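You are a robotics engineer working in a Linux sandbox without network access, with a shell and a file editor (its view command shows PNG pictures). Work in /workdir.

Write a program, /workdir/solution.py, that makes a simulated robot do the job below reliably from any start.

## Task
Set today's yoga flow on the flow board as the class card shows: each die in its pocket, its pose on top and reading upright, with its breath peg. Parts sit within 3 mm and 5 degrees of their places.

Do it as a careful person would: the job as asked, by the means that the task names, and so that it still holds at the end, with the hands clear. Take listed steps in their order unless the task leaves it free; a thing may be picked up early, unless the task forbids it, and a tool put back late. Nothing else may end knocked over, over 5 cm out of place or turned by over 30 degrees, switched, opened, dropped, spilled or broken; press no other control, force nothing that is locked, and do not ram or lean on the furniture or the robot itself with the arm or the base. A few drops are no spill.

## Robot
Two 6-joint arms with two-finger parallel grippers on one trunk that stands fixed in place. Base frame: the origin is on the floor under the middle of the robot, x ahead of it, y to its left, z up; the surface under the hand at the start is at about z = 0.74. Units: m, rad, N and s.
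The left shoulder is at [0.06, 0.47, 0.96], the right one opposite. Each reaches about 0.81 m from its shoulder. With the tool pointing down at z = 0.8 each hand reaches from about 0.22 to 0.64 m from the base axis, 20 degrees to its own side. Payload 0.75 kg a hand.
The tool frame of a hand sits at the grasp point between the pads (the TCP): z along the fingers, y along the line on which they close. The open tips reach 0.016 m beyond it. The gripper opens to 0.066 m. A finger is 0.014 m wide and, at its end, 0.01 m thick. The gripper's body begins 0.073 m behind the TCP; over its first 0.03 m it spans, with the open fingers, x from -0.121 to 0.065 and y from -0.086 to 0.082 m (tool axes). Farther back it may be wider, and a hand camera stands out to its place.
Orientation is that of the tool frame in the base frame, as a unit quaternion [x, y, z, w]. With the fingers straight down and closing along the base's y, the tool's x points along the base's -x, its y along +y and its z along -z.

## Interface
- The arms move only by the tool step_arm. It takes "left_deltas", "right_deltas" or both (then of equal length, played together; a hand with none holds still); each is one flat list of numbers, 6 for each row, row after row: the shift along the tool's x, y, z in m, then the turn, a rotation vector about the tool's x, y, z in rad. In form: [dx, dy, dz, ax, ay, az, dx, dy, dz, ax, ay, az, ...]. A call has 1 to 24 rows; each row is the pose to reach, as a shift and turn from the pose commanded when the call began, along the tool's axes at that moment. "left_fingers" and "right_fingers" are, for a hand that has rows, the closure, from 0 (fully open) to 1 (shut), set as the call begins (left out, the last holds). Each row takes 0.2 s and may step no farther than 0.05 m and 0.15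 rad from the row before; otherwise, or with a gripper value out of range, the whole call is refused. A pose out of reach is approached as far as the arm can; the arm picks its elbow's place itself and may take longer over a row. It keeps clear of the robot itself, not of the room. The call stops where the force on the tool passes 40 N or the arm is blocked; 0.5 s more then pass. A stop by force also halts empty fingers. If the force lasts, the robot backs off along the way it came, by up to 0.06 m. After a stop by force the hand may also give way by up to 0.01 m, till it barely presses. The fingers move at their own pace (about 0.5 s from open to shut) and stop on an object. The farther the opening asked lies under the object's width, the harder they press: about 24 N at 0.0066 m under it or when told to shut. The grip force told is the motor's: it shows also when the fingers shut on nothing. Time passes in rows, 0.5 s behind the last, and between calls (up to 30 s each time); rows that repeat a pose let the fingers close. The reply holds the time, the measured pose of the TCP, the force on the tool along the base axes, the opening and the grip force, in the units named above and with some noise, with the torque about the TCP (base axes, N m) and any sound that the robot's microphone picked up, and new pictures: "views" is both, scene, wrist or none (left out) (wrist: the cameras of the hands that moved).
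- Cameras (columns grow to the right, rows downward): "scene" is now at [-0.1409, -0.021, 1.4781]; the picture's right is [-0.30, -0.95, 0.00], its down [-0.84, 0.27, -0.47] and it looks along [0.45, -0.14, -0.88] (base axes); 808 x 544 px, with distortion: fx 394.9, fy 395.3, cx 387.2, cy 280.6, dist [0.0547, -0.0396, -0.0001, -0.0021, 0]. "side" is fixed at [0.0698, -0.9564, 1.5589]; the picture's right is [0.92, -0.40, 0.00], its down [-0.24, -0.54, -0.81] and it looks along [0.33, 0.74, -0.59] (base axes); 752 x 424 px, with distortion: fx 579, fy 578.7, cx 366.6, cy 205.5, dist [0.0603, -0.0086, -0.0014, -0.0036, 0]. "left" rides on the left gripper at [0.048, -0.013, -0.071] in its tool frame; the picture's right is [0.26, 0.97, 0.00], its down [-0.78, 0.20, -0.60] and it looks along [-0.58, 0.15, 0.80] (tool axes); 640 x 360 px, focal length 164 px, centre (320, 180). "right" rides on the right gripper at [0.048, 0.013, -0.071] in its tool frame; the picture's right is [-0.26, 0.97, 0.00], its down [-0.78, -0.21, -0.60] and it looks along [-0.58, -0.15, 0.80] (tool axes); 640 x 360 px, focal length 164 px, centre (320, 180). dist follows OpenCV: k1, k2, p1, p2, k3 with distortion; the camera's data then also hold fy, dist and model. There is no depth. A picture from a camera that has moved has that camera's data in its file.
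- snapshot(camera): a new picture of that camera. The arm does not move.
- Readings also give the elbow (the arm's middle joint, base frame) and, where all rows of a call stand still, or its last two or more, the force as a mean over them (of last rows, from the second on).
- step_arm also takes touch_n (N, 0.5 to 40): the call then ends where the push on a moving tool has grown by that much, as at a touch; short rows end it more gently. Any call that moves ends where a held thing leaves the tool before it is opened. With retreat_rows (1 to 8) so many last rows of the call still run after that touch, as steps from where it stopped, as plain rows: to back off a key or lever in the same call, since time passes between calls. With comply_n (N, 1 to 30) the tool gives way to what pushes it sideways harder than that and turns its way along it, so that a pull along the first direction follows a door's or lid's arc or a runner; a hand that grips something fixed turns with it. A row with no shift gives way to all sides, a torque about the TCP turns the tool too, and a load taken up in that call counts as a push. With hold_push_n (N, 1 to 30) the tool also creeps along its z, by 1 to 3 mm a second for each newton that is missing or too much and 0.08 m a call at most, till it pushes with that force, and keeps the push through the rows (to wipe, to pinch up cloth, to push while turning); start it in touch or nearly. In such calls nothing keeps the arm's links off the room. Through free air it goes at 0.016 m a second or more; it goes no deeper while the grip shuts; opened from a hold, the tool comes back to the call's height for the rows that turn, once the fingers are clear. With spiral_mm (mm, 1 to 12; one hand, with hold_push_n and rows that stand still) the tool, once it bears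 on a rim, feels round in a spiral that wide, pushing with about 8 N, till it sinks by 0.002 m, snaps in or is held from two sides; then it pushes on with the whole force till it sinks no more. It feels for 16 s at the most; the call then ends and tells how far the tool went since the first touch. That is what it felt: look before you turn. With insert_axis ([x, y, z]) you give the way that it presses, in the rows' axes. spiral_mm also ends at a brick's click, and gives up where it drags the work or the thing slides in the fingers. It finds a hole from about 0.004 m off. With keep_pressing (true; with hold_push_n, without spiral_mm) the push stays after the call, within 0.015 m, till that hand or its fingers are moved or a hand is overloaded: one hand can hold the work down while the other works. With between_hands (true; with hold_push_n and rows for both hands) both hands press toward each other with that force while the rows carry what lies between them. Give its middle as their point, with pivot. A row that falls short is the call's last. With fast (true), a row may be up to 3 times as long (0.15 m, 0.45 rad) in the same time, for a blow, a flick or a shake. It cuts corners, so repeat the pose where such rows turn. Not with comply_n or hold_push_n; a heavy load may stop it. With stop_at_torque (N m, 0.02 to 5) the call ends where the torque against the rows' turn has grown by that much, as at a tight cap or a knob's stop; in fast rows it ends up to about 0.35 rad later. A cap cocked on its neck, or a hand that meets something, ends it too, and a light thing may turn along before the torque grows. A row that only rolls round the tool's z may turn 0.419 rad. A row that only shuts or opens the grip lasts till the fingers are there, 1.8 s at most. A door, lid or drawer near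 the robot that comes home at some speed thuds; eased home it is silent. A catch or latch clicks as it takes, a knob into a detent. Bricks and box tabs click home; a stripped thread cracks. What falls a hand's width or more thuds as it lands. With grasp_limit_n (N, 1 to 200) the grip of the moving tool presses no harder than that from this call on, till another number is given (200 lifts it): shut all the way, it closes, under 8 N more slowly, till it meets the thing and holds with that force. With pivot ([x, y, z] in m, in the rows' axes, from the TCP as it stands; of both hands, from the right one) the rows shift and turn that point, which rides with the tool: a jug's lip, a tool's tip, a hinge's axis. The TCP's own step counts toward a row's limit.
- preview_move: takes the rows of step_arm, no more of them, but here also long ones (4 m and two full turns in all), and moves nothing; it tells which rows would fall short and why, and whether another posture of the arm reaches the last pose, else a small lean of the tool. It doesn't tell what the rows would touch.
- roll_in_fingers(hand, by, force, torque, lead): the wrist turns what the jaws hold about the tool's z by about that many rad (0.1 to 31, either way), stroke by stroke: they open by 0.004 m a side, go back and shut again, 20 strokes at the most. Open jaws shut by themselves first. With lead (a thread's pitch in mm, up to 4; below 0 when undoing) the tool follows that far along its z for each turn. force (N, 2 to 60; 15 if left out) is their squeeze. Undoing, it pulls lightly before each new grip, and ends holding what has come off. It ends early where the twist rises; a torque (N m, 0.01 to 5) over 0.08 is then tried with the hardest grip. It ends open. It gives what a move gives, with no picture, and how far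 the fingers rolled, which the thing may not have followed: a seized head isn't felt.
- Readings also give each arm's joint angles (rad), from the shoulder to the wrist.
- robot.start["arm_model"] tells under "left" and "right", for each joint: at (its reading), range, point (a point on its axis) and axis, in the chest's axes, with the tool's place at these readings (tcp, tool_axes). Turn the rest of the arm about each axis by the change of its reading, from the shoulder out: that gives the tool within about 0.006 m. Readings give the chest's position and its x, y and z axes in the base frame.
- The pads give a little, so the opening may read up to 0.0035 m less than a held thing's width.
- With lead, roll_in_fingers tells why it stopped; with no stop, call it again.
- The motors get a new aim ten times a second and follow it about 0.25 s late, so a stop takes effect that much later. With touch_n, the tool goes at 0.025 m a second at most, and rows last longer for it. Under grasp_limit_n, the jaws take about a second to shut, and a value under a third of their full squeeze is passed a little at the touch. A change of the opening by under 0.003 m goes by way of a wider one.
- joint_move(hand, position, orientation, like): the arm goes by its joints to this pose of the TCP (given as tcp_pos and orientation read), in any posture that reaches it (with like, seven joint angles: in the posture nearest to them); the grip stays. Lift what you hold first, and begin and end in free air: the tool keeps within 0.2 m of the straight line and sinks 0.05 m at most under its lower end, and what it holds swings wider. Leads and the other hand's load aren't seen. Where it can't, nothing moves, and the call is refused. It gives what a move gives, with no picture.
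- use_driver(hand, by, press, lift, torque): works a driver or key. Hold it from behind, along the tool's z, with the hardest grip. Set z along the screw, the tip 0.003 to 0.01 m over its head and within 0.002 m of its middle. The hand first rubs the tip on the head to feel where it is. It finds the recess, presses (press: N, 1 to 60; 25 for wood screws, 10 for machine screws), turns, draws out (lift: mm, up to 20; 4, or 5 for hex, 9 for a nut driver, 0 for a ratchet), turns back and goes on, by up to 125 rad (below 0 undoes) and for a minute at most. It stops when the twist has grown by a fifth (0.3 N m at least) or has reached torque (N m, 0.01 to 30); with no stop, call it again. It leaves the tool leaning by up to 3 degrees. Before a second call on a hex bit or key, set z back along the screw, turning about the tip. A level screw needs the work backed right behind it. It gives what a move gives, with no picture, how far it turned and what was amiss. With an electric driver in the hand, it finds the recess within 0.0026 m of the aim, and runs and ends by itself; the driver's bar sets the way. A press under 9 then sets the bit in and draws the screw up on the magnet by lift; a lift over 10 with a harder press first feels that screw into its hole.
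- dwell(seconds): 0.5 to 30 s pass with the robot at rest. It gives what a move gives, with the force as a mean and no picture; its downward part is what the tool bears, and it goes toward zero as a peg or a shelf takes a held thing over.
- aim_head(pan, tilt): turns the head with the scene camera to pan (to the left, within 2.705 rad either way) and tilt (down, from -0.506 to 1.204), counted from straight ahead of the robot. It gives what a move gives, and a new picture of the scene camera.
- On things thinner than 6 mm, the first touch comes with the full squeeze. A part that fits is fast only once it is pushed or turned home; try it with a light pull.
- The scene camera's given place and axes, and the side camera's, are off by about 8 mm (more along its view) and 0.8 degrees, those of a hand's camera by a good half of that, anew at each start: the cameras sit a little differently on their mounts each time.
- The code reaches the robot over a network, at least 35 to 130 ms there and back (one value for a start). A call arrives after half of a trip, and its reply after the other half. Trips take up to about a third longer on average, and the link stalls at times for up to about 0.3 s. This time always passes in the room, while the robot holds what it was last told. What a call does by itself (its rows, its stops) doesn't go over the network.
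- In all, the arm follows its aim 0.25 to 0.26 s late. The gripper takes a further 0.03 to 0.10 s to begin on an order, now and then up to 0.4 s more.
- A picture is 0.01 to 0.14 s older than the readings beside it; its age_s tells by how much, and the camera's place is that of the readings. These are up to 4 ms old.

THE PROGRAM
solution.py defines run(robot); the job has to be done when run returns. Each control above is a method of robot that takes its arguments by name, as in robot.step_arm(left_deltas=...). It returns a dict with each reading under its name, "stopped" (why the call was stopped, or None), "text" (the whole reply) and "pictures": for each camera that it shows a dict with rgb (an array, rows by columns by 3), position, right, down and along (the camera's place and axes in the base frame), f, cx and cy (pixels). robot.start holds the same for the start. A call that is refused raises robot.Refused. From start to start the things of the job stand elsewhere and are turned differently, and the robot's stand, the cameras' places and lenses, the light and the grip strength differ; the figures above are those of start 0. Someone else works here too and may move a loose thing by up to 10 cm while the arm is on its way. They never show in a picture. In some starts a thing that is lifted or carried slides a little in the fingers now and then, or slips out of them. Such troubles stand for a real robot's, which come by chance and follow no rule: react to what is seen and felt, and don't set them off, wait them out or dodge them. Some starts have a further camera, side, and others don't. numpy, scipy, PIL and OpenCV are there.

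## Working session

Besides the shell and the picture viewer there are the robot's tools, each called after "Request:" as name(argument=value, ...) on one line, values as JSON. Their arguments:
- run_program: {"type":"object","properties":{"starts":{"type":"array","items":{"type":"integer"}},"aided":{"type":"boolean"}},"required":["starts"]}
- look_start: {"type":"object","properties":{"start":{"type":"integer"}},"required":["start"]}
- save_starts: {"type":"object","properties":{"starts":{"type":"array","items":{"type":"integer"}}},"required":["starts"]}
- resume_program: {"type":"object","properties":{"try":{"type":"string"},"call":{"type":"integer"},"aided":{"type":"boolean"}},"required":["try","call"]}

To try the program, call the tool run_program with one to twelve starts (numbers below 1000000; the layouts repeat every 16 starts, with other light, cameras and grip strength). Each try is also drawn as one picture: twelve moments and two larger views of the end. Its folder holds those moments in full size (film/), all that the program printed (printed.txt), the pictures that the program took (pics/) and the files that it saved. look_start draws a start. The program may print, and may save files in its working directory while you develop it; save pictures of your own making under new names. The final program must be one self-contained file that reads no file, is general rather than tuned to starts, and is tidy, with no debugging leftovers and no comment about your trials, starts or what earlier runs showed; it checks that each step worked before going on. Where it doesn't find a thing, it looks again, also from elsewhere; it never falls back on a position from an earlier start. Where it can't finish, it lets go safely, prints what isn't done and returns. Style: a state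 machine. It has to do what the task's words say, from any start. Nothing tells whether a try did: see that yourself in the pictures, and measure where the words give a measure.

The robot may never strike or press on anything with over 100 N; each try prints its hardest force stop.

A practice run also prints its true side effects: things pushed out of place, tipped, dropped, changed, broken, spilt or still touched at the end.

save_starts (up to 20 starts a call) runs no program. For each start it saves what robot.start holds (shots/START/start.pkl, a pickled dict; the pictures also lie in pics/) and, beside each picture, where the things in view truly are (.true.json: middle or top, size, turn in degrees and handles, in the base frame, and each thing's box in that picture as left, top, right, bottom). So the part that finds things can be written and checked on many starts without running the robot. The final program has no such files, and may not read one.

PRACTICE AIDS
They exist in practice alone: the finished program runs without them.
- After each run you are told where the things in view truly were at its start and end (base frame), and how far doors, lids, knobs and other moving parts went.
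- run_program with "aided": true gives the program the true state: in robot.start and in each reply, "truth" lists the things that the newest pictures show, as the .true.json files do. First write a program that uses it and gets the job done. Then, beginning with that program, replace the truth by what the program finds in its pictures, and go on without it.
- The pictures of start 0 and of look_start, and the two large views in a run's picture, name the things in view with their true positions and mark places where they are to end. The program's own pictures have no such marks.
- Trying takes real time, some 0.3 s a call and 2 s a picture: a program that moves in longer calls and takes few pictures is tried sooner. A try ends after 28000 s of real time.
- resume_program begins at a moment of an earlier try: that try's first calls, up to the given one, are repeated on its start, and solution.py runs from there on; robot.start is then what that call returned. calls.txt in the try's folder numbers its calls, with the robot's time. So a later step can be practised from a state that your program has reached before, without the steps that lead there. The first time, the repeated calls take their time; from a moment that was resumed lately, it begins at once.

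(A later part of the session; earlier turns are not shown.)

```bash
cd /workdir; cat src/head.py src/ink.py | cut -c1-170; cat src/geo.py src/see.py
```

```text
import base64
import contextlib
import enum
import functools
import itertools
import zlib

import cv2
import numpy as np
from scipy.optimize import linear_sum_assignment
from scipy.spatial.transform import Rotation

UP = np.array([0.0, 0.0, 1.0])
TABLE = 0.74
GREY = 100.0
SLOTS = 6
BOARD_HALF = np.array([0.215, 0.065, 0.013])
BOARD_ROUND = 0.002
BOARD_TOP = TABLE + 0.026
PITCH, POCKET_V, POCKET_HALF, HOLE_V, HOLE_RADIUS = 0.068, 0.016, 0.0205, -0.040, 0.0048
COLOURS = {"wood": (33, 12, 0.17, 0.3), "red": (357, 11, 0.4, 0.6), "orange": (24, 9, -0.02, 0.07), "yellow": (50, 9, 0.55, 0.7),
           "green": (108, 28, 0.3, 0.45), "teal": (183, 17, 0.35, 0.55), "blue": (222, 14, 0.3, 0.48), "purple": (274, 22, 0.28, 0.42)}
TIP = np.array([0.004, 0, 0.0164])
FINGER_OUTLINE = [((9.3, 0, 16.4), (-1.1, 0, 16.4), 4, 0.25, 0.75), ((-1.1, 0, 16.4), (-22.3, 6, -40), 14, 0.08, 0.9),
                  ((15.7, 18.4, -20), (9.3, 0, 16.4), 12, 0.1, 0.92)]
FINGER_PIECES = [
    [(9.3, 0, 16.4), (-1.1, 0, 16.4), (-22.3, 6, -40), (18.8, 5.7, -36), (15.7, 18.4, -20), (-14, 18.4, -20), (19, 24, -34), (-22, 26, -42)],
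    [(x, y, z) for x, z in ((18.8, -36), (24, -44), (25.5, -49), (24, -54), (19, -57.5), (-19, -57.5), (-25, -52), (-25, -45)) for y in (6.5, 27)],
    [(x, y, z) for x in (-19, 19) for y in (7.7, 27) for z in (-57, -72)]]
FULL_OPENING = 0.066
SAG = np.array([[0, 0, 0], [15.7, 10.8, 2.6], [0, 9.5, 2.9], [0, 0, 8], [0, 0, 6], [0, 0, 0]]) * 1e-3
PLAY, PLAY_BY_LOAD = np.array([4.4, 3.0, 5.5, 2.0, 1.0, 3.5]) * 1e-3, np.array([0, 0.5, 0, 0, 0, 0])
OFFSET_SPREAD = np.array([0.02, 0.02, 0.02, 0.04, 0.04, 0.04] + [0.012] * 3 + [0.004] * 3 + [0.02] * 3)
SCATTER = np.array([0.0006] * 3 + [0.003] * 3)
DIE_HALF, DIE_ROUND, POCKET_DEPTH = 0.02, 0.002, 0.012
HEAD_RADIUS, HEAD_HALF, HEAD_ROUND = 0.009, 0.010, 0.0015
STEM_RADIUS, STEM_END, STEM_ROUND = 0.004, -0.021, 0.0026
DICE = {"green": ("COW", "STAFF", "TREE"), "purple": ("CAT", "STAR", "BOAT"), "red": ("DOG", "WHEEL", "CHAIR"),
        "yellow": ("PLANK", "TREE", "STAR"), "teal": ("COBRA", "BOAT", "WHEEL"), "black": ("CHILD", "CHAIR", "STAFF")}
BREATHS = ("blue", "orange")
WORK_AREA = np.array([[0.17, -0.37], [0.74, 0.58]])
HOLDER_HALF = np.array([0.04, 0.062, 0.01])
CARD_WIDTH, CARD_LENGTH, CARD_LEAN, CARD_PITCH, CARD_DOTS, CARD_TILES, CARD_SCALE = 0.42, 0.3, 0.52, 0.0672, 0.1165, 0.174, 1.5
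HAND_BOXES = [((-0.036, -0.086, -0.115), (0.036, 0.086, -0.073)), ((-0.125, -0.024, -0.14), (-0.036, 0.024, -0.088)),
              ((-0.035, -0.035, -0.23), (0.035, 0.035, -0.115))]
CAMERA_BLOCK = np.array([(x, y, -0.14) for x in (-0.125, -0.095, -0.065) for y in (-0.024, 0, 0.024)])
ROBOT_PLATE = np.array([(x, y, 0.835) for x in (-0.1, 0.175) for y in (-0.75, 0.75)])
GRIP = np.array([0.004, 0, 0.0124])
HOVER = 0.05
RISK_BY_MARGIN = {0.012: 0.0, 0.008: 0.2, 0.005: 0.7, 0.002: 2.5}
REGRASP_COST = 1.0
HEAD_AIMS = [(0.1, 0.9), (-0.2, 0.8), (0.4, 1.0)]
PARK = {"left": (0.27, 0.55, 1.06), "right": (0.27, -0.55, 1.06)}
CALIBRATION = [(0.05, 0.14, 0.0, 15), (0.15, 0.1, 0.7, 35), (-0.05, 0.1, -0.6, -10), (0.1, 0.12, -0.9, 30), (0.0, 0.09, 0.8, 0),
               (0.2, 0.11, 0.0, -5), (0.12, 0.15, 0.3, 40), (-0.1, 0.13, 0.0, 30)]
HOPS, TRIES, MAX_SETBACKS = 7, 8, 40

# The printed poses as a font: twelve upright faces of 48 by 48 cells, each cell 0 (bare) to 3 (ink).
POSES = "COW CAT DOG PLANK COBRA CHILD TREE STAFF STAR BOAT WHEEL CHAIR".split()
FONT = np.frombuffer(zlib.decompress(base64.b64decode("""
eNrtXYu24yAIzJD//+dtIyAaVOi293X0nG1721ExiToO6B7HTr83Aetv7I9EWH3T/Hie7c/3b/pf7c+4vjjH+OevjwxQW84A/nyYfKWCXuOfOZ5J/5riFVYy
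rvAEUzAhgH8Y/sxCpRm0wOO6jiXJDVjh+yp/M55m95fS+Pvzf047AJyvJj0MkS76DcNEbCwpj9hRH7byh98IXH0KVy8nkj5Zrg+ccYkU9Xy7PpZ/V4+44bVE
QXB2KrnhFI9ievmRM0jCaCQ0eGCJb8pnY0DeGHrBuAHXFeGmY4LnK1i7OxfiPqFmTNA7d6DeMi/D7dNOO8nDlEBTN9Gv4DI/hnKYCTiSAcwhaDq1d3OwmoWA
7QTTDqybihhbkrZScHZsjDf5MS0+y9+wnJL/Y77e+O/FO2Rnzn+89QX+8jBIpDOpUpthi3nMQbkVFxOYDVuMuXp46biF/o/KL7eGiQCPDJjcXqpjBz1XLlfu
MR4Vjwt/IlQ+6kJsjgc38VoVUTEICzp/rYzKc/p45ZfJPCTkEMLWaTrgYlOfnd4zVBBlniRkCJN0MMSNSfArS8hi+ML2KFqByBxRAsckJlhBlVhiGYwZCDTZ
Wh2oIEn4en1oxSh7nr2oALenZprBIbRTvMf6Jxn8BwAjPPxHflTBUGobSDpjQwddedzD/+Yc0sgI1GtBI/GWIDIvoao8g7WIzO6XIHtWNce9X4+HAUwJWCll
MuYbBOEvJKYwBxo0gBy8yrPw8cWetnwWqPy1VzG6fqKJACRqtjbaCFLD51+0qJNtmBBWeyexxaCddvr+ETcFz3FIda/l8Akaqd6yMC+kA8goe2SX2Qjio3wY
hj9Ijig+Uge68lY5cKsfSz1hQO0RxU9VzdHMT3vGyHZd8V7pn6pXXO6d/pKiiCAy8Reucr0Wtxn1D8pTKlH8VRszEHLXYTitH+3517NoNnKAf7SYxRiW2ouw
g8tWxx5WsCB+vicIxaR7e43hxd/FDFT+JHrLfdhpp//r9uklVXKUyIpKaRHq04QjYxC9UEEK/1IFGZ2OshkkgCml7KUzJHKYDMhkkACmSC+oOWgsKHgC5Tle
//pVhBksTNxW7KGVwK0MQ8ZQTngbtViVlrBU5Z72zTEJZKJyADRvjnTGZIZqKF4RRsq9vSl2DFf15Cz44h7CvVeDhRsRWtiPFMJXoODpdotVvFF7SDQaIhGm
XL5HonAx3QLrXT0eGi9EHERl74gz8TQRPzvttNNOi/kuMRHplJ3jBMEMeDHGC7EMdcAPMVIzP4QIo1VMAhlayNIitIhxBRoe2wXdD3Ss4TX3/WgNo0JglTIJ
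nv0ysvPF3amZozV62rsEwpRsLDOjvI4GiQauLEICeo7CNtp7Ao5Kl6ILNSmYUmXnRhb9xTJzxnOM8g2v5av5Fn8jTMp+tL26+UFige7Xp8FT3YHhKVLoA6Ab
srVp0U4fG4Xmm0beo9Ns/Jt1KUo7wsKjCFJkxuKDdMmMg/hQ+WfMx2bwCU0qhf6Bz9v3SjhfMQA2sSnMaconL8CFtTOZ1UnEFBZtzuJ/6jOQDf0h2ccpWyHv
LLiEC1MTBKQ+JeeecjgPavnFZ+WVX/H8LPfmj/GkNl128IeZPUWDWthPHAPJctjNHnfjbn0FUaM53RuA9hUde90sYKcP8KrUOJskVvGQ5I3f+N+CT3sfb2lU
ROskW5PExkUWca8B5KWUHvRDBzJffDNb36v04zS6Xhc+JsJSJseHrLvBlQNICDHk7c5QOzy7q0DeU2WlJfUAk32DL3hZZabaf7On27cvjaeBQ1Q9iOIjQ9Wr
/f3v3syyScxOv50ueWmEH4zOw+H8HKQ3TRfGfhF7o0sLygcOZQKZXsGfaYEprS9lpvl4aJWM/pnzFspSO+yLU8dFZvvdS+ctrCpInrfQKT/T3fIMoPuqO6H8
pBfW+M7B5+iOlTmOoTxQdaIu5sdsyHYICq/xrojeql3455LpiVe6s8zgaYTnIOVCPCbl67fyKrFI7ok+QIvXIJ44HhWPGb6GP6uRA7y5T52SgwFh1UfM6kCb
Ou30K0Uk95fpPl9yhdrJhmTnILAFHlG4/IbbVD8lcECYeNwqWEWrdMWtg1uoPb/xZt8xuXqhU6SMJBIL5q6hPxSPFTKUNch/wnChYwnvIL2wDy9/Hlcyyp2S
B4RlN0r8hGFmNKz4s6klQMxwITG8nj7TBrcUKlQPRHT0HDLnI1ZFZIivMcZHPWiQDLEY460HaYjHBA+X7gleZR29Bhjag9reuoD05KvqnkQXCzQ4tkq/fSL2
tLrTV44tlNb1wwErydhb3r1J6dhbip2vqCvy8HpfY2nP2HpfMWuLWjK4tqgDLM9jpPR5jF0s7bQCh8pOK6DcecsuU55IKG7d4woGRJxm9BkDvhUvfvr9cFu8
f/4PRrwde0CTiRaHp1s7fFAZxAF1TanDzKMDJejH7OiCbgvzTrHUeCTdoQUJMvLwvKtMd5eZ/Wlwo390y5eeAVQdct4qsZxiKMRHypdtbTeKKYSHxR8by4OA
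E7XZLbbjeXb60EqNPr0Bm5J7yF9azP6wDFn/0SsZ6Ext/gdlTqCsO7wz4GD5tHRsepbHCfenDyFIOzdBHz7XIduLj7u/5efrOa/rP/JFN7c6goVO1zqQ+uE/
dgP5dVAPRzZXKtTdD46UMaHDZa0jxxU6eOWydRf8dZZPPXvZx0uBRbvV//+Gen5VIsHZHhMCJLvmp+0Vo8t3jsOsUrW6g86ww4EDrP6HF9VVeYz+w5KdvPQP
IlgsQg==
""")), np.uint8).reshape(-1, 48, 48).astype(np.float32) / 3


# ---------------------------------------------------------------- geometry

def rx(a):
    c, s = np.cos(a), np.sin(a)
    return np.array([[1.0, 0, 0], [0, c, -s], [0, s, c]])


def ry(a):
    c, s = np.cos(a), np.sin(a)
    return np.array([[c, 0, s], [0, 1.0, 0], [-s, 0, c]])


def rz(a):
    c, s = np.cos(a), np.sin(a)
    return np.array([[c, -s, 0], [s, c, 0], [0, 0, 1.0]])


def rot(v):
    return cv2.Rodrigues(np.array(v, float))[0]


def rotvec(R):
    return Rotation.from_matrix(R).as_rotvec()


def pose(R=np.eye(3), p=(0, 0, 0)):
    T = np.eye(4)
    T[:3, :3], T[:3, 3] = R, p
    return T


def inv(T):
    return pose(T[:3, :3].T, -T[:3, :3].T @ T[:3, 3])


def apply(T, X):
    return X @ T[:3, :3].T + T[:3, 3]


def twist(x):
    return pose(rot(x[3:]), x[:3])


def untwist(T):
    return np.r_[T[:3, 3], rotvec(T[:3, :3])]


def unit(v):
    return v / (np.linalg.norm(v, axis=-1, keepdims=True) + 1e-12)


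def grid(*axes):
    return np.stack(np.meshgrid(*axes, indexing="ij"), -1).reshape(-1, len(axes))


def heading(v):
    return np.arctan2(v[1], v[0])


def wrap(angle, period=2 * np.pi):
    return (angle + period / 2) % period - period / 2


def levelled(W):
    """The pose turned the least way that makes one of its axes vertical."""
    axis = W[:3, np.abs(W[2, :3]).argmax()]
    return pose(rot(np.cross(axis * np.sign(axis[2]), UP)) @ W[:3, :3], W[:3, 3])


def tool(p, yaw=0.0, tilt=0.0):
    """Tool pose with the fingers down, leaning out toward `yaw` by `tilt` (the camera's side goes down)."""
    return pose(rz(yaw) @ ry(np.pi - tilt), p)


# ---------------------------------------------------------------- arm kinematics

SIDE = {"left": -1.0, "right": 1.0}
SHOULDER = {"left": np.array([0.06, 0.47, 0.96]), "right": np.array([0.06, -0.47, 0.96])}
UPPER, BEND, FORE, HAND = 0.30585, 0.19595, 0.300, 0.1997
Q_LOW = np.array([-2.97, -1.73, 0.38, -2.0, 0.25, -2.97])
Q_HIGH = np.array([2.97, 1.195, 3.02, 2.0, 2.11, 2.97])


def fk(hand, q):
    s = SIDE[hand]
    A = rz(s * q[0])
    F = A @ ry(q[1] + q[2])
    R = F @ rz(s * q[3]) @ ry(q[4]) @ rz(s * q[5])
    return pose(R, SHOULDER[hand] + UPPER * (A @ ry(q[1] + BEND))[:, 2] + FORE * F[:, 2] + HAND * R[:, 2])


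def ik(hand, T):
    """Joint angles with the elbow up and the wrist bent down, or None out of reach."""
    s = SIDE[hand]
    w = T[:3, 3] - HAND * T[:3, 2] - SHOULDER[hand]
    cosine = (w @ w - UPPER ** 2 - FORE ** 2) / (2 * UPPER * FORE)
    if abs(cosine) >= 1:
        return None
    elbow = np.arccos(cosine)
    lean = np.arctan2(np.hypot(w[0], w[1]), w[2]) - np.arctan2(FORE * np.sin(elbow), UPPER + FORE * cosine)
    M = (rz(heading(w)) @ ry(lean + elbow)).T @ T[:3, :3]
    return np.array([s * heading(w), lean - BEND, elbow + BEND, s * np.arctan2(M[1, 2], M[0, 2]),
                     np.arccos(np.clip(M[2, 2], -1, 1)), s * np.arctan2(M[2, 1], -M[2, 0])])


# ---------------------------------------------------------------- dice

# A face's frame holds its right, its up and its normal. Opposite faces show the same pose.
FACES = [np.eye(3), rx(np.pi)] + [rz(k * np.pi / 2) @ np.roll(np.eye(3), 1, 0) for k in range(4)]
FACE_POSE = (0, 0, 1, 2, 1, 2)
TURNS = [np.round(rz(k * np.pi / 2) @ face.T) for face in FACES for k in range(4)]
DIE_CREASES = box_creases(np.full(3, DIE_HALF - DIE_ROUND), 0.003)
DIE_CORNERS = grid(*[(-DIE_HALF, DIE_HALF)] * 3)
FACE_CELLS = grid(*[np.linspace(-0.017, 0.017, 24)] * 2)


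def printed(name, xy, blur):
    """Ink of a pose at points of its face, blurred by so many metres."""
    cell = 2 * DIE_HALF / FONT.shape[1]
    face = cv2.GaussianBlur(FONT[POSES.index(name)], (0, 0), blur / cell)
    return sample(face, (xy * [1, -1] + DIE_HALF) / cell - 0.5)


def stroke_edges(name):
    """Points on the outline of a pose's figure, with the direction into the ink."""
    xy = grid(np.arange(-0.018, 0.018, 0.0002), np.arange(-0.006, 0.018, 0.0002))
    xy = xy[np.abs(printed(name, xy, 0.0005) - 0.5) < 0.04]
    xy = xy[np.unique(np.round(xy / 0.0025), axis=0, return_index=True)[1]]
    slope = [printed(name, xy + d, 0.0008) - printed(name, xy - d, 0.0008) for d in 0.0004 * np.eye(2)]
    return np.c_[xy, np.full(len(xy), DIE_HALF)], unit(np.c_[slope[0], slope[1], np.zeros(len(xy))])


STROKES = {name: stroke_edges(name) for name in POSES}


def ink_level(rgb, colour):
    return -rgb[..., :2].mean(-1) if colour == "yellow" else rgb.min(-1)


def normalised(rows, floor=1e-6):
    rows = rows - rows.mean(-1, keepdims=True)
    return rows / np.sqrt((rows ** 2).sum(-1, keepdims=True) + floor ** 2 * rows.shape[-1])


def facing(T, least):
    """The faces of a die at pose T (camera frame) that show, with the cosine of their slant."""
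    eye = inv(T)[:3, 3]
    slants = [unit(eye - DIE_HALF * face[:, 2]) @ face[:, 2] for face in FACES]
    return [(k, slant) for k, slant in enumerate(slants) if slant > least]


def without_shading(level, free):
    """The values at a face's free cells, less their smooth part."""
    sums, shares = (cv2.GaussianBlur(np.float32(x).reshape(24, 24), (0, 0), 4).ravel() for x in (level * free, free))
    return level[free] - sums[free] / shares[free]


def ink_score(view, T, colour, mask):
    """How well the faces in view show the poses that this die would show there, up to 1."""
    total = weights = 0.0
    for k, slant in facing(T, 0.15):
        uv = view.pixels(apply(T, np.c_[FACE_CELLS, np.full(len(FACE_CELLS), DIE_HALF)] @ FACES[k].T))
        free = view.clear(uv, mask)
        if free.mean() > 0.3:
            blur = max(0.0006, 0.7 * T[2, 3] / view.f[0] / np.sqrt(slant))
            wanted = without_shading(printed(DICE[colour][FACE_POSE[k]], FACE_CELLS, blur), free)
            seen = without_shading(ink_level(sample(view.rgb, uv), colour), free)
            weight = free.mean() * slant ** 1.5
            total += weight * normalised(wanted) @ normalised(seen, 0.02 * GREY)
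            weights += weight
    return total / (weights + 0.02)


def die_matches(view, colour, mask):
    def match(T, reach):
        outline = rounded_outline(DIE_CREASES, DIE_ROUND, inv(T)[:3, 3])
        if colour == "black":
            found = [weighted(bright_edges(view, T, *outline, reach, mask, 0.06), 0.5)]
        else:
            found = [colour_edges(view, T, *outline, reach, mask, colour)]
        for k, _ in facing(T, 0.3) if T[2, 3] < 0.0016 * view.f[0] else []:
            X, into = (part @ FACES[k].T for part in STROKES[DICE[colour][FACE_POSE[k]]])
            bright = -into if colour == "yellow" else into
            found.append(bright_edges(view, T, X, np.cross(into, FACES[k][:, 2]), bright, reach, mask, 0.05))
        return joined(*found)
    return match


def die_guesses(view, colour, height, allowed, count):
    """Poses of a die whose top face, at that height, matches the picture best."""
    cell = 0.002
    xs, ys = (np.arange(low, high, cell) for low, high in WORK_AREA.T)
    points = grid(xs, ys, [height]).reshape(len(xs), len(ys), 3)
    Y = apply(inv(view.T), points)
    uv = view.pixels(Y)
    shown = view.clear(uv) & (Y[..., 2] > 0.02) & (view.T[2, 3] - height > 0.25 * np.linalg.norm(Y, axis=-1))
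    rgb = sample(view.rgb, uv)
    level = ink_level(rgb, colour)
    if colour == "black":
        ink = cv2.dilate(level, np.ones((13, 13), np.uint8))
        own = ramp(rgb.max(-1), 0.72 * ink, 0.55 * ink) * ramp(rgb.max(-1) - level, 0.22 * ink, 0.12 * ink)
    else:
        own = sample(view.colour(colour), uv)
    gate = cv2.blur(own * shown, (17, 17), borderType=cv2.BORDER_CONSTANT) * allowed(points)
    places = np.argwhere(gate[9:-9, 9:-9] > 0.25) + 9
    disc = grid(*[np.arange(-9, 10)] * 2)
    disc = disc[np.linalg.norm(disc, axis=1) < 9.3]
    patches = normalised(level[tuple(np.moveaxis(places[:, None] + disc, -1, 0))], 0.04 * GREY)
    if not len(places):
        return []
    blur = max(0.001, 0.8 * np.median(Y[..., 2][tuple(places.T)]) / view.f[0])
    turns = [rz(yaw) @ FACES[k].T for k in (0, 2, 3) for yaw in np.arange(48) * np.pi / 24]
    wanted = [printed(name, np.concatenate([disc * cell @ rz(yaw)[:2, :2] for yaw in np.arange(48) * np.pi / 24]), blur)
              for name in DICE[colour]]
    scores = patches @ normalised(np.reshape(wanted, (len(turns), -1))).T * ramp(gate[tuple(places.T)], 0.1, 0.45)[:, None]
    guesses = []
    for _ in range(count):
        i, k = np.unravel_index(scores.argmax(), scores.shape)
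        if scores[i, k] > 0.35:
            guesses.append((scores[i, k], pose(turns[k], points[tuple(places[i])] - DIE_HALF * UP)))
        scores[np.abs(places - places[i]).max(1) < 3] = 0
    return guesses


def resting_belief(view, shift, turn):
    return belief(shift, turn, view.T[:3, :3].T)


def find_die(view, colour, levels):
    """The die's pose in the base frame and its score. `levels` are heights it may rest on, each with where that holds."""
    best = (0.0, None)
    for floor, allowed in levels:
        for _, W in die_guesses(view, colour, floor + 2 * DIE_HALF, allowed, 3):
            T = inv(view.T) @ W
            loose = 1 if floor == TABLE else 3
            prior = resting_belief(view, (0.006, 0.006, 0.002 * loose), (0.02 * loose, 0.02 * loose, 0.15))
            fit = fit_pose(view, T, die_matches(view, colour, view.blocked), (3, 3, 2, 2), prior, T[:3, 3])
            score, k = max((ink_score(view, fit.T @ pose(turn), colour, view.blocked), k) for k, turn in enumerate(TURNS))
            score *= ramp(fit.support, 0.2, 0.6)
            if score > best[0]:
                best = (score, view.T @ fit.T @ pose(TURNS[k]))
    return best


# ---------------------------------------------------------------- pegs

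RING = np.array([rz(a)[:, 0] for a in np.arange(28) * np.pi / 14])
HEAD_CORNERS = np.concatenate([RING * r + z * UP for r, z in (
    (HEAD_RADIUS, HEAD_ROUND - HEAD_HALF), (HEAD_RADIUS, HEAD_HALF - HEAD_ROUND),
    (HEAD_RADIUS - HEAD_ROUND, -HEAD_HALF), (HEAD_RADIUS - HEAD_ROUND, HEAD_HALF))])
STEM_CORNERS = np.concatenate([RING * STEM_RADIUS + z * UP for z in (-HEAD_HALF, STEM_END)])


def cylinder_outline(radius, low, high, rounding, eye):
    """Outline of an upright cylinder with rounded rims, seen from `eye`."""
    core = radius - rounding
    ends = np.repeat([[0, 0, -1.0], [0, 0, 1.0]], len(RING), 0)
    ring = np.tile(RING, (2, 1))
    parts = [rounded_outline((ring * core + np.where(ends < 0, low + rounding, high - rounding) * UP, ring, ends), rounding, eye)]
    if np.hypot(*eye[:2]) > 1.5 * radius:
        heights = np.linspace(low + rounding, high - rounding, 10)[1:-1, None] * UP
        for side in (-1, 1):
            n = rz(heading(eye) + side * np.arccos(radius / np.hypot(*eye[:2])))[:, 0]
            parts.append((n * radius + heights, np.tile(UP, (8, 1)), np.tile(n, (8, 1))))
    return joined(*parts)


def peg_matches(view, colour, mask):
    def match(T, reach):
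        outline = cylinder_outline(HEAD_RADIUS, -HEAD_HALF, HEAD_HALF, HEAD_ROUND, inv(T)[:3, 3])
        return colour_edges(view, T, *outline, reach, mask, colour)
    return match


def head_surface():
    """Points on a peg's head, with their normals and the area that each stands for."""
    side = [(n * HEAD_RADIUS + z * UP, n, [1.0] * 3) for n in RING for z in np.linspace(-0.007, 0.007, 5)]
    ends = [(n * r + s * HEAD_HALF * UP, s * UP, [r / 0.008] * 3) for n in RING for r in (0.003, 0.005, 0.007) for s in (-1, 1)]
    X, n, area = np.moveaxis(np.array(side + ends), 1, 0)
    return X, n, area[:, 0]


HEAD_SURFACE = head_surface()


def peg_masks(view, T):
    """The pixels of a peg's head and of as much of its stem as shows."""
    head, stem = (view.draw(np.zeros_like(view.blocked), apply(T, corners)) for corners in (HEAD_CORNERS, STEM_CORNERS))
    return (head & ~stem, stem) if inv(T)[2, 3] < -HEAD_HALF else (head, stem & ~head)


def lit_from_above(view, T, mask):
    """Correlation of a head's brightness with how far its surface faces up."""
    X, n, area = HEAD_SURFACE
    uv = view.pixels(apply(T, X))
    weight = area * np.maximum((unit(inv(T)[:3, 3] - X) * n).sum(1), 0) * view.clear(uv, mask) + 1e-9
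    level = np.log(sample(view.rgb, uv).max(-1) + 10)
    spread = np.cov(level, np.maximum(n @ (view.T @ T)[2, :3], 0), aweights=weight)
    return spread[0, 1] / np.sqrt((spread[0, 0] + 0.002) * (spread[1, 1] + 0.002))


def peg_score(view, T, colour, own):
    """How well a peg at this pose covers its patch `own` and no more, with a little for its stem and its shading."""
    head, stem = peg_masks(view, T)
    left, top, w, h = cv2.boundingRect(head | stem)
    if w * h == 0:
        return 0.0
    shading = lit_from_above(view, T, view.blocked | stem)
    reach = 1 + int(0.003 * view.f[0] / T[2, 3])
    window = np.s_[max(0, top - reach):top + h + reach, max(0, left - reach):left + w + reach]
    head, stem, free, own = head[window], stem[window], view.blocked[window] == 0, own[window]
    near = (cv2.dilate(head, np.ones((2 * reach + 1,) * 2, np.uint8)) > 0) & free
    overlap = (own * head)[near].sum() / (np.maximum(own, head)[near].sum() + 0.15 * (head > free).sum() + 1)
    wood = (view.colour("wood")[window] - own)[(stem > 0) & free]
    return overlap * (0.9 + 0.3 * shading + 0.3 * (wood - 0.4).sum() / (len(wood) + 0.05 * head.sum() + 1))


def peg_attitudes(floor):
    """The ways a peg can rest, each with its handicap: on its stem, seated, on its head or on its side."""
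    yield np.eye(3), floor - STEM_END, 0.0
    if floor == BOARD_TOP:
        yield np.eye(3), floor + HEAD_HALF, 0.0
    yield rx(np.pi), floor + HEAD_HALF, 0.2
    for yaw in np.arange(6) * np.pi / 6:
        yield rz(yaw) @ ry(np.pi / 2), floor + HEAD_RADIUS, 0.12


def solid_patches(view, colour):
    """The pixels of that colour, with the gleams inside them filled in."""
    own = cv2.morphologyEx((view.colour(colour) > 0.45).astype(np.uint8), cv2.MORPH_CLOSE, np.ones((3, 3), np.uint8))
    outlines, _ = cv2.findContours(own, cv2.RETR_EXTERNAL, cv2.CHAIN_APPROX_SIMPLE)
    return cv2.drawContours(own, outlines, -1, 1, -1) & (view.blocked == 0)


def patch_middles(own):
    """Middles of the patches, each with its inner radius in pixels and the size of the whole patch."""
    _, labels, stats, _ = cv2.connectedComponentsWithStats(own)
    depth = cv2.GaussianBlur(cv2.distanceTransform(np.pad(own, 1), cv2.DIST_L2, 5)[1:-1, 1:-1], (0, 0), 1)
    for _ in range(40):
        _, radius, _, (u, v) = cv2.minMaxLoc(depth)
        if radius < 1.2:
            return
        radius, area, middle = radius + 0.8, stats[labels[v, u], cv2.CC_STAT_AREA], np.array([u, v])
        patch = np.argwhere(labels == labels[v, u])[:, ::-1]
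        for _ in range(3):
            middle = patch[np.linalg.norm(patch - middle, axis=1) < 1.5 * radius].mean(0)
        yield middle, radius, area
        cv2.circle(depth, tuple(middle.round().astype(int).tolist()), int(1.7 * radius + 1), 0, -1)
        depth[v, u] = 0
        if area > 40 * radius ** 2 or radius > 45:
            depth[labels == labels[v, u]] = 0


def on_table(view, p):
    """Whether bare table shows round this place, as it does not round a pattern on the floor."""
    uv = view.project(np.concatenate([RING * r for r in (0.022, 0.032)]) + p)
    return sample(view.colour("grey"), uv[view.clear(uv)]).sum() > 0.3 * view.clear(uv).sum()


def find_pegs(view, colour, levels, farthest):
    """Scores and poses (base frame) of the pegs of that colour, the best first."""
    own, pegs = solid_patches(view, colour), []
    for uv, radius, area in patch_middles(own):
        best = (0.0, None)
        for floor, allowed in levels:
            for R, height, handicap in peg_attitudes(floor):
                W = pose(R, view.on_plane(uv, height))
                T = inv(view.T) @ W
                size = HEAD_RADIUS * view.f[0] / T[2, 3]
                if not (0.4 < radius / size < 1.9 and area < 25 * size ** 2 and np.linalg.norm(T[:3, 3]) < farthest
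                        and allowed(W[:3, 3]) and (floor > TABLE or on_table(view, W[:3, 3]))):
                    continue
                prior = resting_belief(view, (0.006, 0.006, 0.003), (0.02, 0.02, 0.3))
                reach = int(np.clip(0.4 * size, 2, 7))
                fit = fit_pose(view, T, peg_matches(view, colour, view.blocked), (reach + 1, reach, 2, 2), prior, T[:3, 3])
                for T in [fit.T, fit.T @ pose(rx(np.pi))] if abs(R[2, 2]) < 0.5 else [fit.T]:
                    W = view.T @ T
                    score = peg_score(view, T, colour, own) * (0.7 + 0.3 * fit.support) - handicap - ((W[2, 3] - height) / 0.025) ** 2
                    if score > best[0]:
                        best = (score, W)
        if best[0] > 0.4:
            pegs.append(best)
    kept = []
    for score, W in sorted(pegs, key=lambda peg: -peg[0]):
        if all(np.linalg.norm(W[:2, 3] - other[:2, 3]) > 0.016 for _, other in kept):
            kept.append((score, W))
    return kept


# ---------------------------------------------------------------- things seen again

def refit(view, T, match, prior, shakes):
    """The fit from near pose T; if that is poor, the best of the fits from T shaken in these ways."""
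    def fit_from(start):
        return fit_pose(view, start, match, (9, 6, 4, 3, 2, 2), prior, T[:3, 3], T)

    fit = fit_from(T)
    if fit.support < 0.7:
        fit = max([fit] + [fit_from(pose(rot(x[3:]) @ T[:3, :3], T[:3, 3] + x[:3])) for x in shakes], key=lambda fit: fit.count)
    return fit


def sight_die(view, T, colour, prior, shakes):
    """Score and pose (camera frame) of a die that is believed to be near T."""
    fit = refit(view, T, die_matches(view, colour, view.blocked), prior, shakes)
    score, k = max((ink_score(view, fit.T @ pose(turn), colour, view.blocked) - 0.04 * (k > 0), k) for k, turn in enumerate(TURNS))
    if k > 0:
        fit = refit(view, fit.T @ pose(TURNS[k]), die_matches(view, colour, view.blocked), prior, [])
    return score * ramp(fit.support, 0.2, 0.6), fit.T


def held_peg_matches(view, colour):
    """Near by, the stem shows too, and an end of the head that is seen at a slant gleams and loses its colour."""
    def match(T, reach):
        eye = inv(T)[:3, 3]
        head = cylinder_outline(HEAD_RADIUS, -HEAD_HALF, HEAD_HALF, HEAD_ROUND, eye)
        gleams = (head[2][:, 2] * np.sign(eye[2]) > 0.3) & (abs(unit(eye)[2]) < 0.65)
        found = [colour_edges(view, T, *(part[~gleams] for part in head), reach, view.blocked, colour)]
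        if reach <= 4:
            stem = cylinder_outline(STEM_RADIUS, STEM_END, -HEAD_HALF, STEM_ROUND, eye)
            behind_head = view.draw(view.blocked.copy(), apply(T, HEAD_CORNERS * 1.08))
            found += [any_edges(view, T, *stem, reach, behind_head),
                      weighted(any_edges(view, T, *(part[gleams] for part in head), reach, view.blocked), 0.6)]
        return joined(*found)
    return match


def sight_peg(view, T, colour, prior, shakes):
    fit = refit(view, T, held_peg_matches(view, colour), prior, shakes)
    return peg_score(view, fit.T, colour, solid_patches(view, colour)) * ramp(fit.support, 0.1, 0.45), fit.T


def set_board_matches(view, dice, others):
    """Matches of the board and of the dice in its pockets; `others` are corners (base frame) of what hides some of it."""
    def hidden_by(bodies, mask):
        mask = mask.copy()
        for corners in bodies:
            view.draw(mask, corners)
        return cv2.dilate(mask, np.ones((3, 3), np.uint8))

    behind_others = hidden_by([apply(inv(view.T), corners) for corners in others], view.blocked)

    def match(T, reach):
        found = [board_matches(view, hidden_by([apply(T @ P, DIE_CORNERS) for _, P in dice], behind_others))(T, reach)]
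        for colour, P in dice:
            X, uv, n, w = die_matches(view, colour, behind_others)(T @ P, reach)
            found.append((apply(P, X), uv, n, 0.15 * w))
        return joined(*found)
    return match


def likely_turns(view, T, pivot, span):
    """The board's pose turned about the pivot in the ways that best put wood inside its outline and none outside."""
    X, along, outward = rounded_outline(BOARD_CREASES, BOARD_ROUND, inv(T)[:3, 3])
    _, n, ahead = image_normals(view, T, X, along, outward)
    wood = cv2.GaussianBlur(view.colour("wood"), (0, 0), 2)

    def score(T):
        uv = view.pixels(apply(T, X))
        return ((sample(wood, uv - 5 * n) - sample(wood, uv + 5 * n)) * (ahead & view.clear(uv))).sum()

    turned = [pose(p=pivot) @ pose(rot(w)) @ pose(p=-pivot) @ T for w in grid(*[np.linspace(-span, span, 7)] * 3)]
    return sorted(turned, key=score)[-5:]
```

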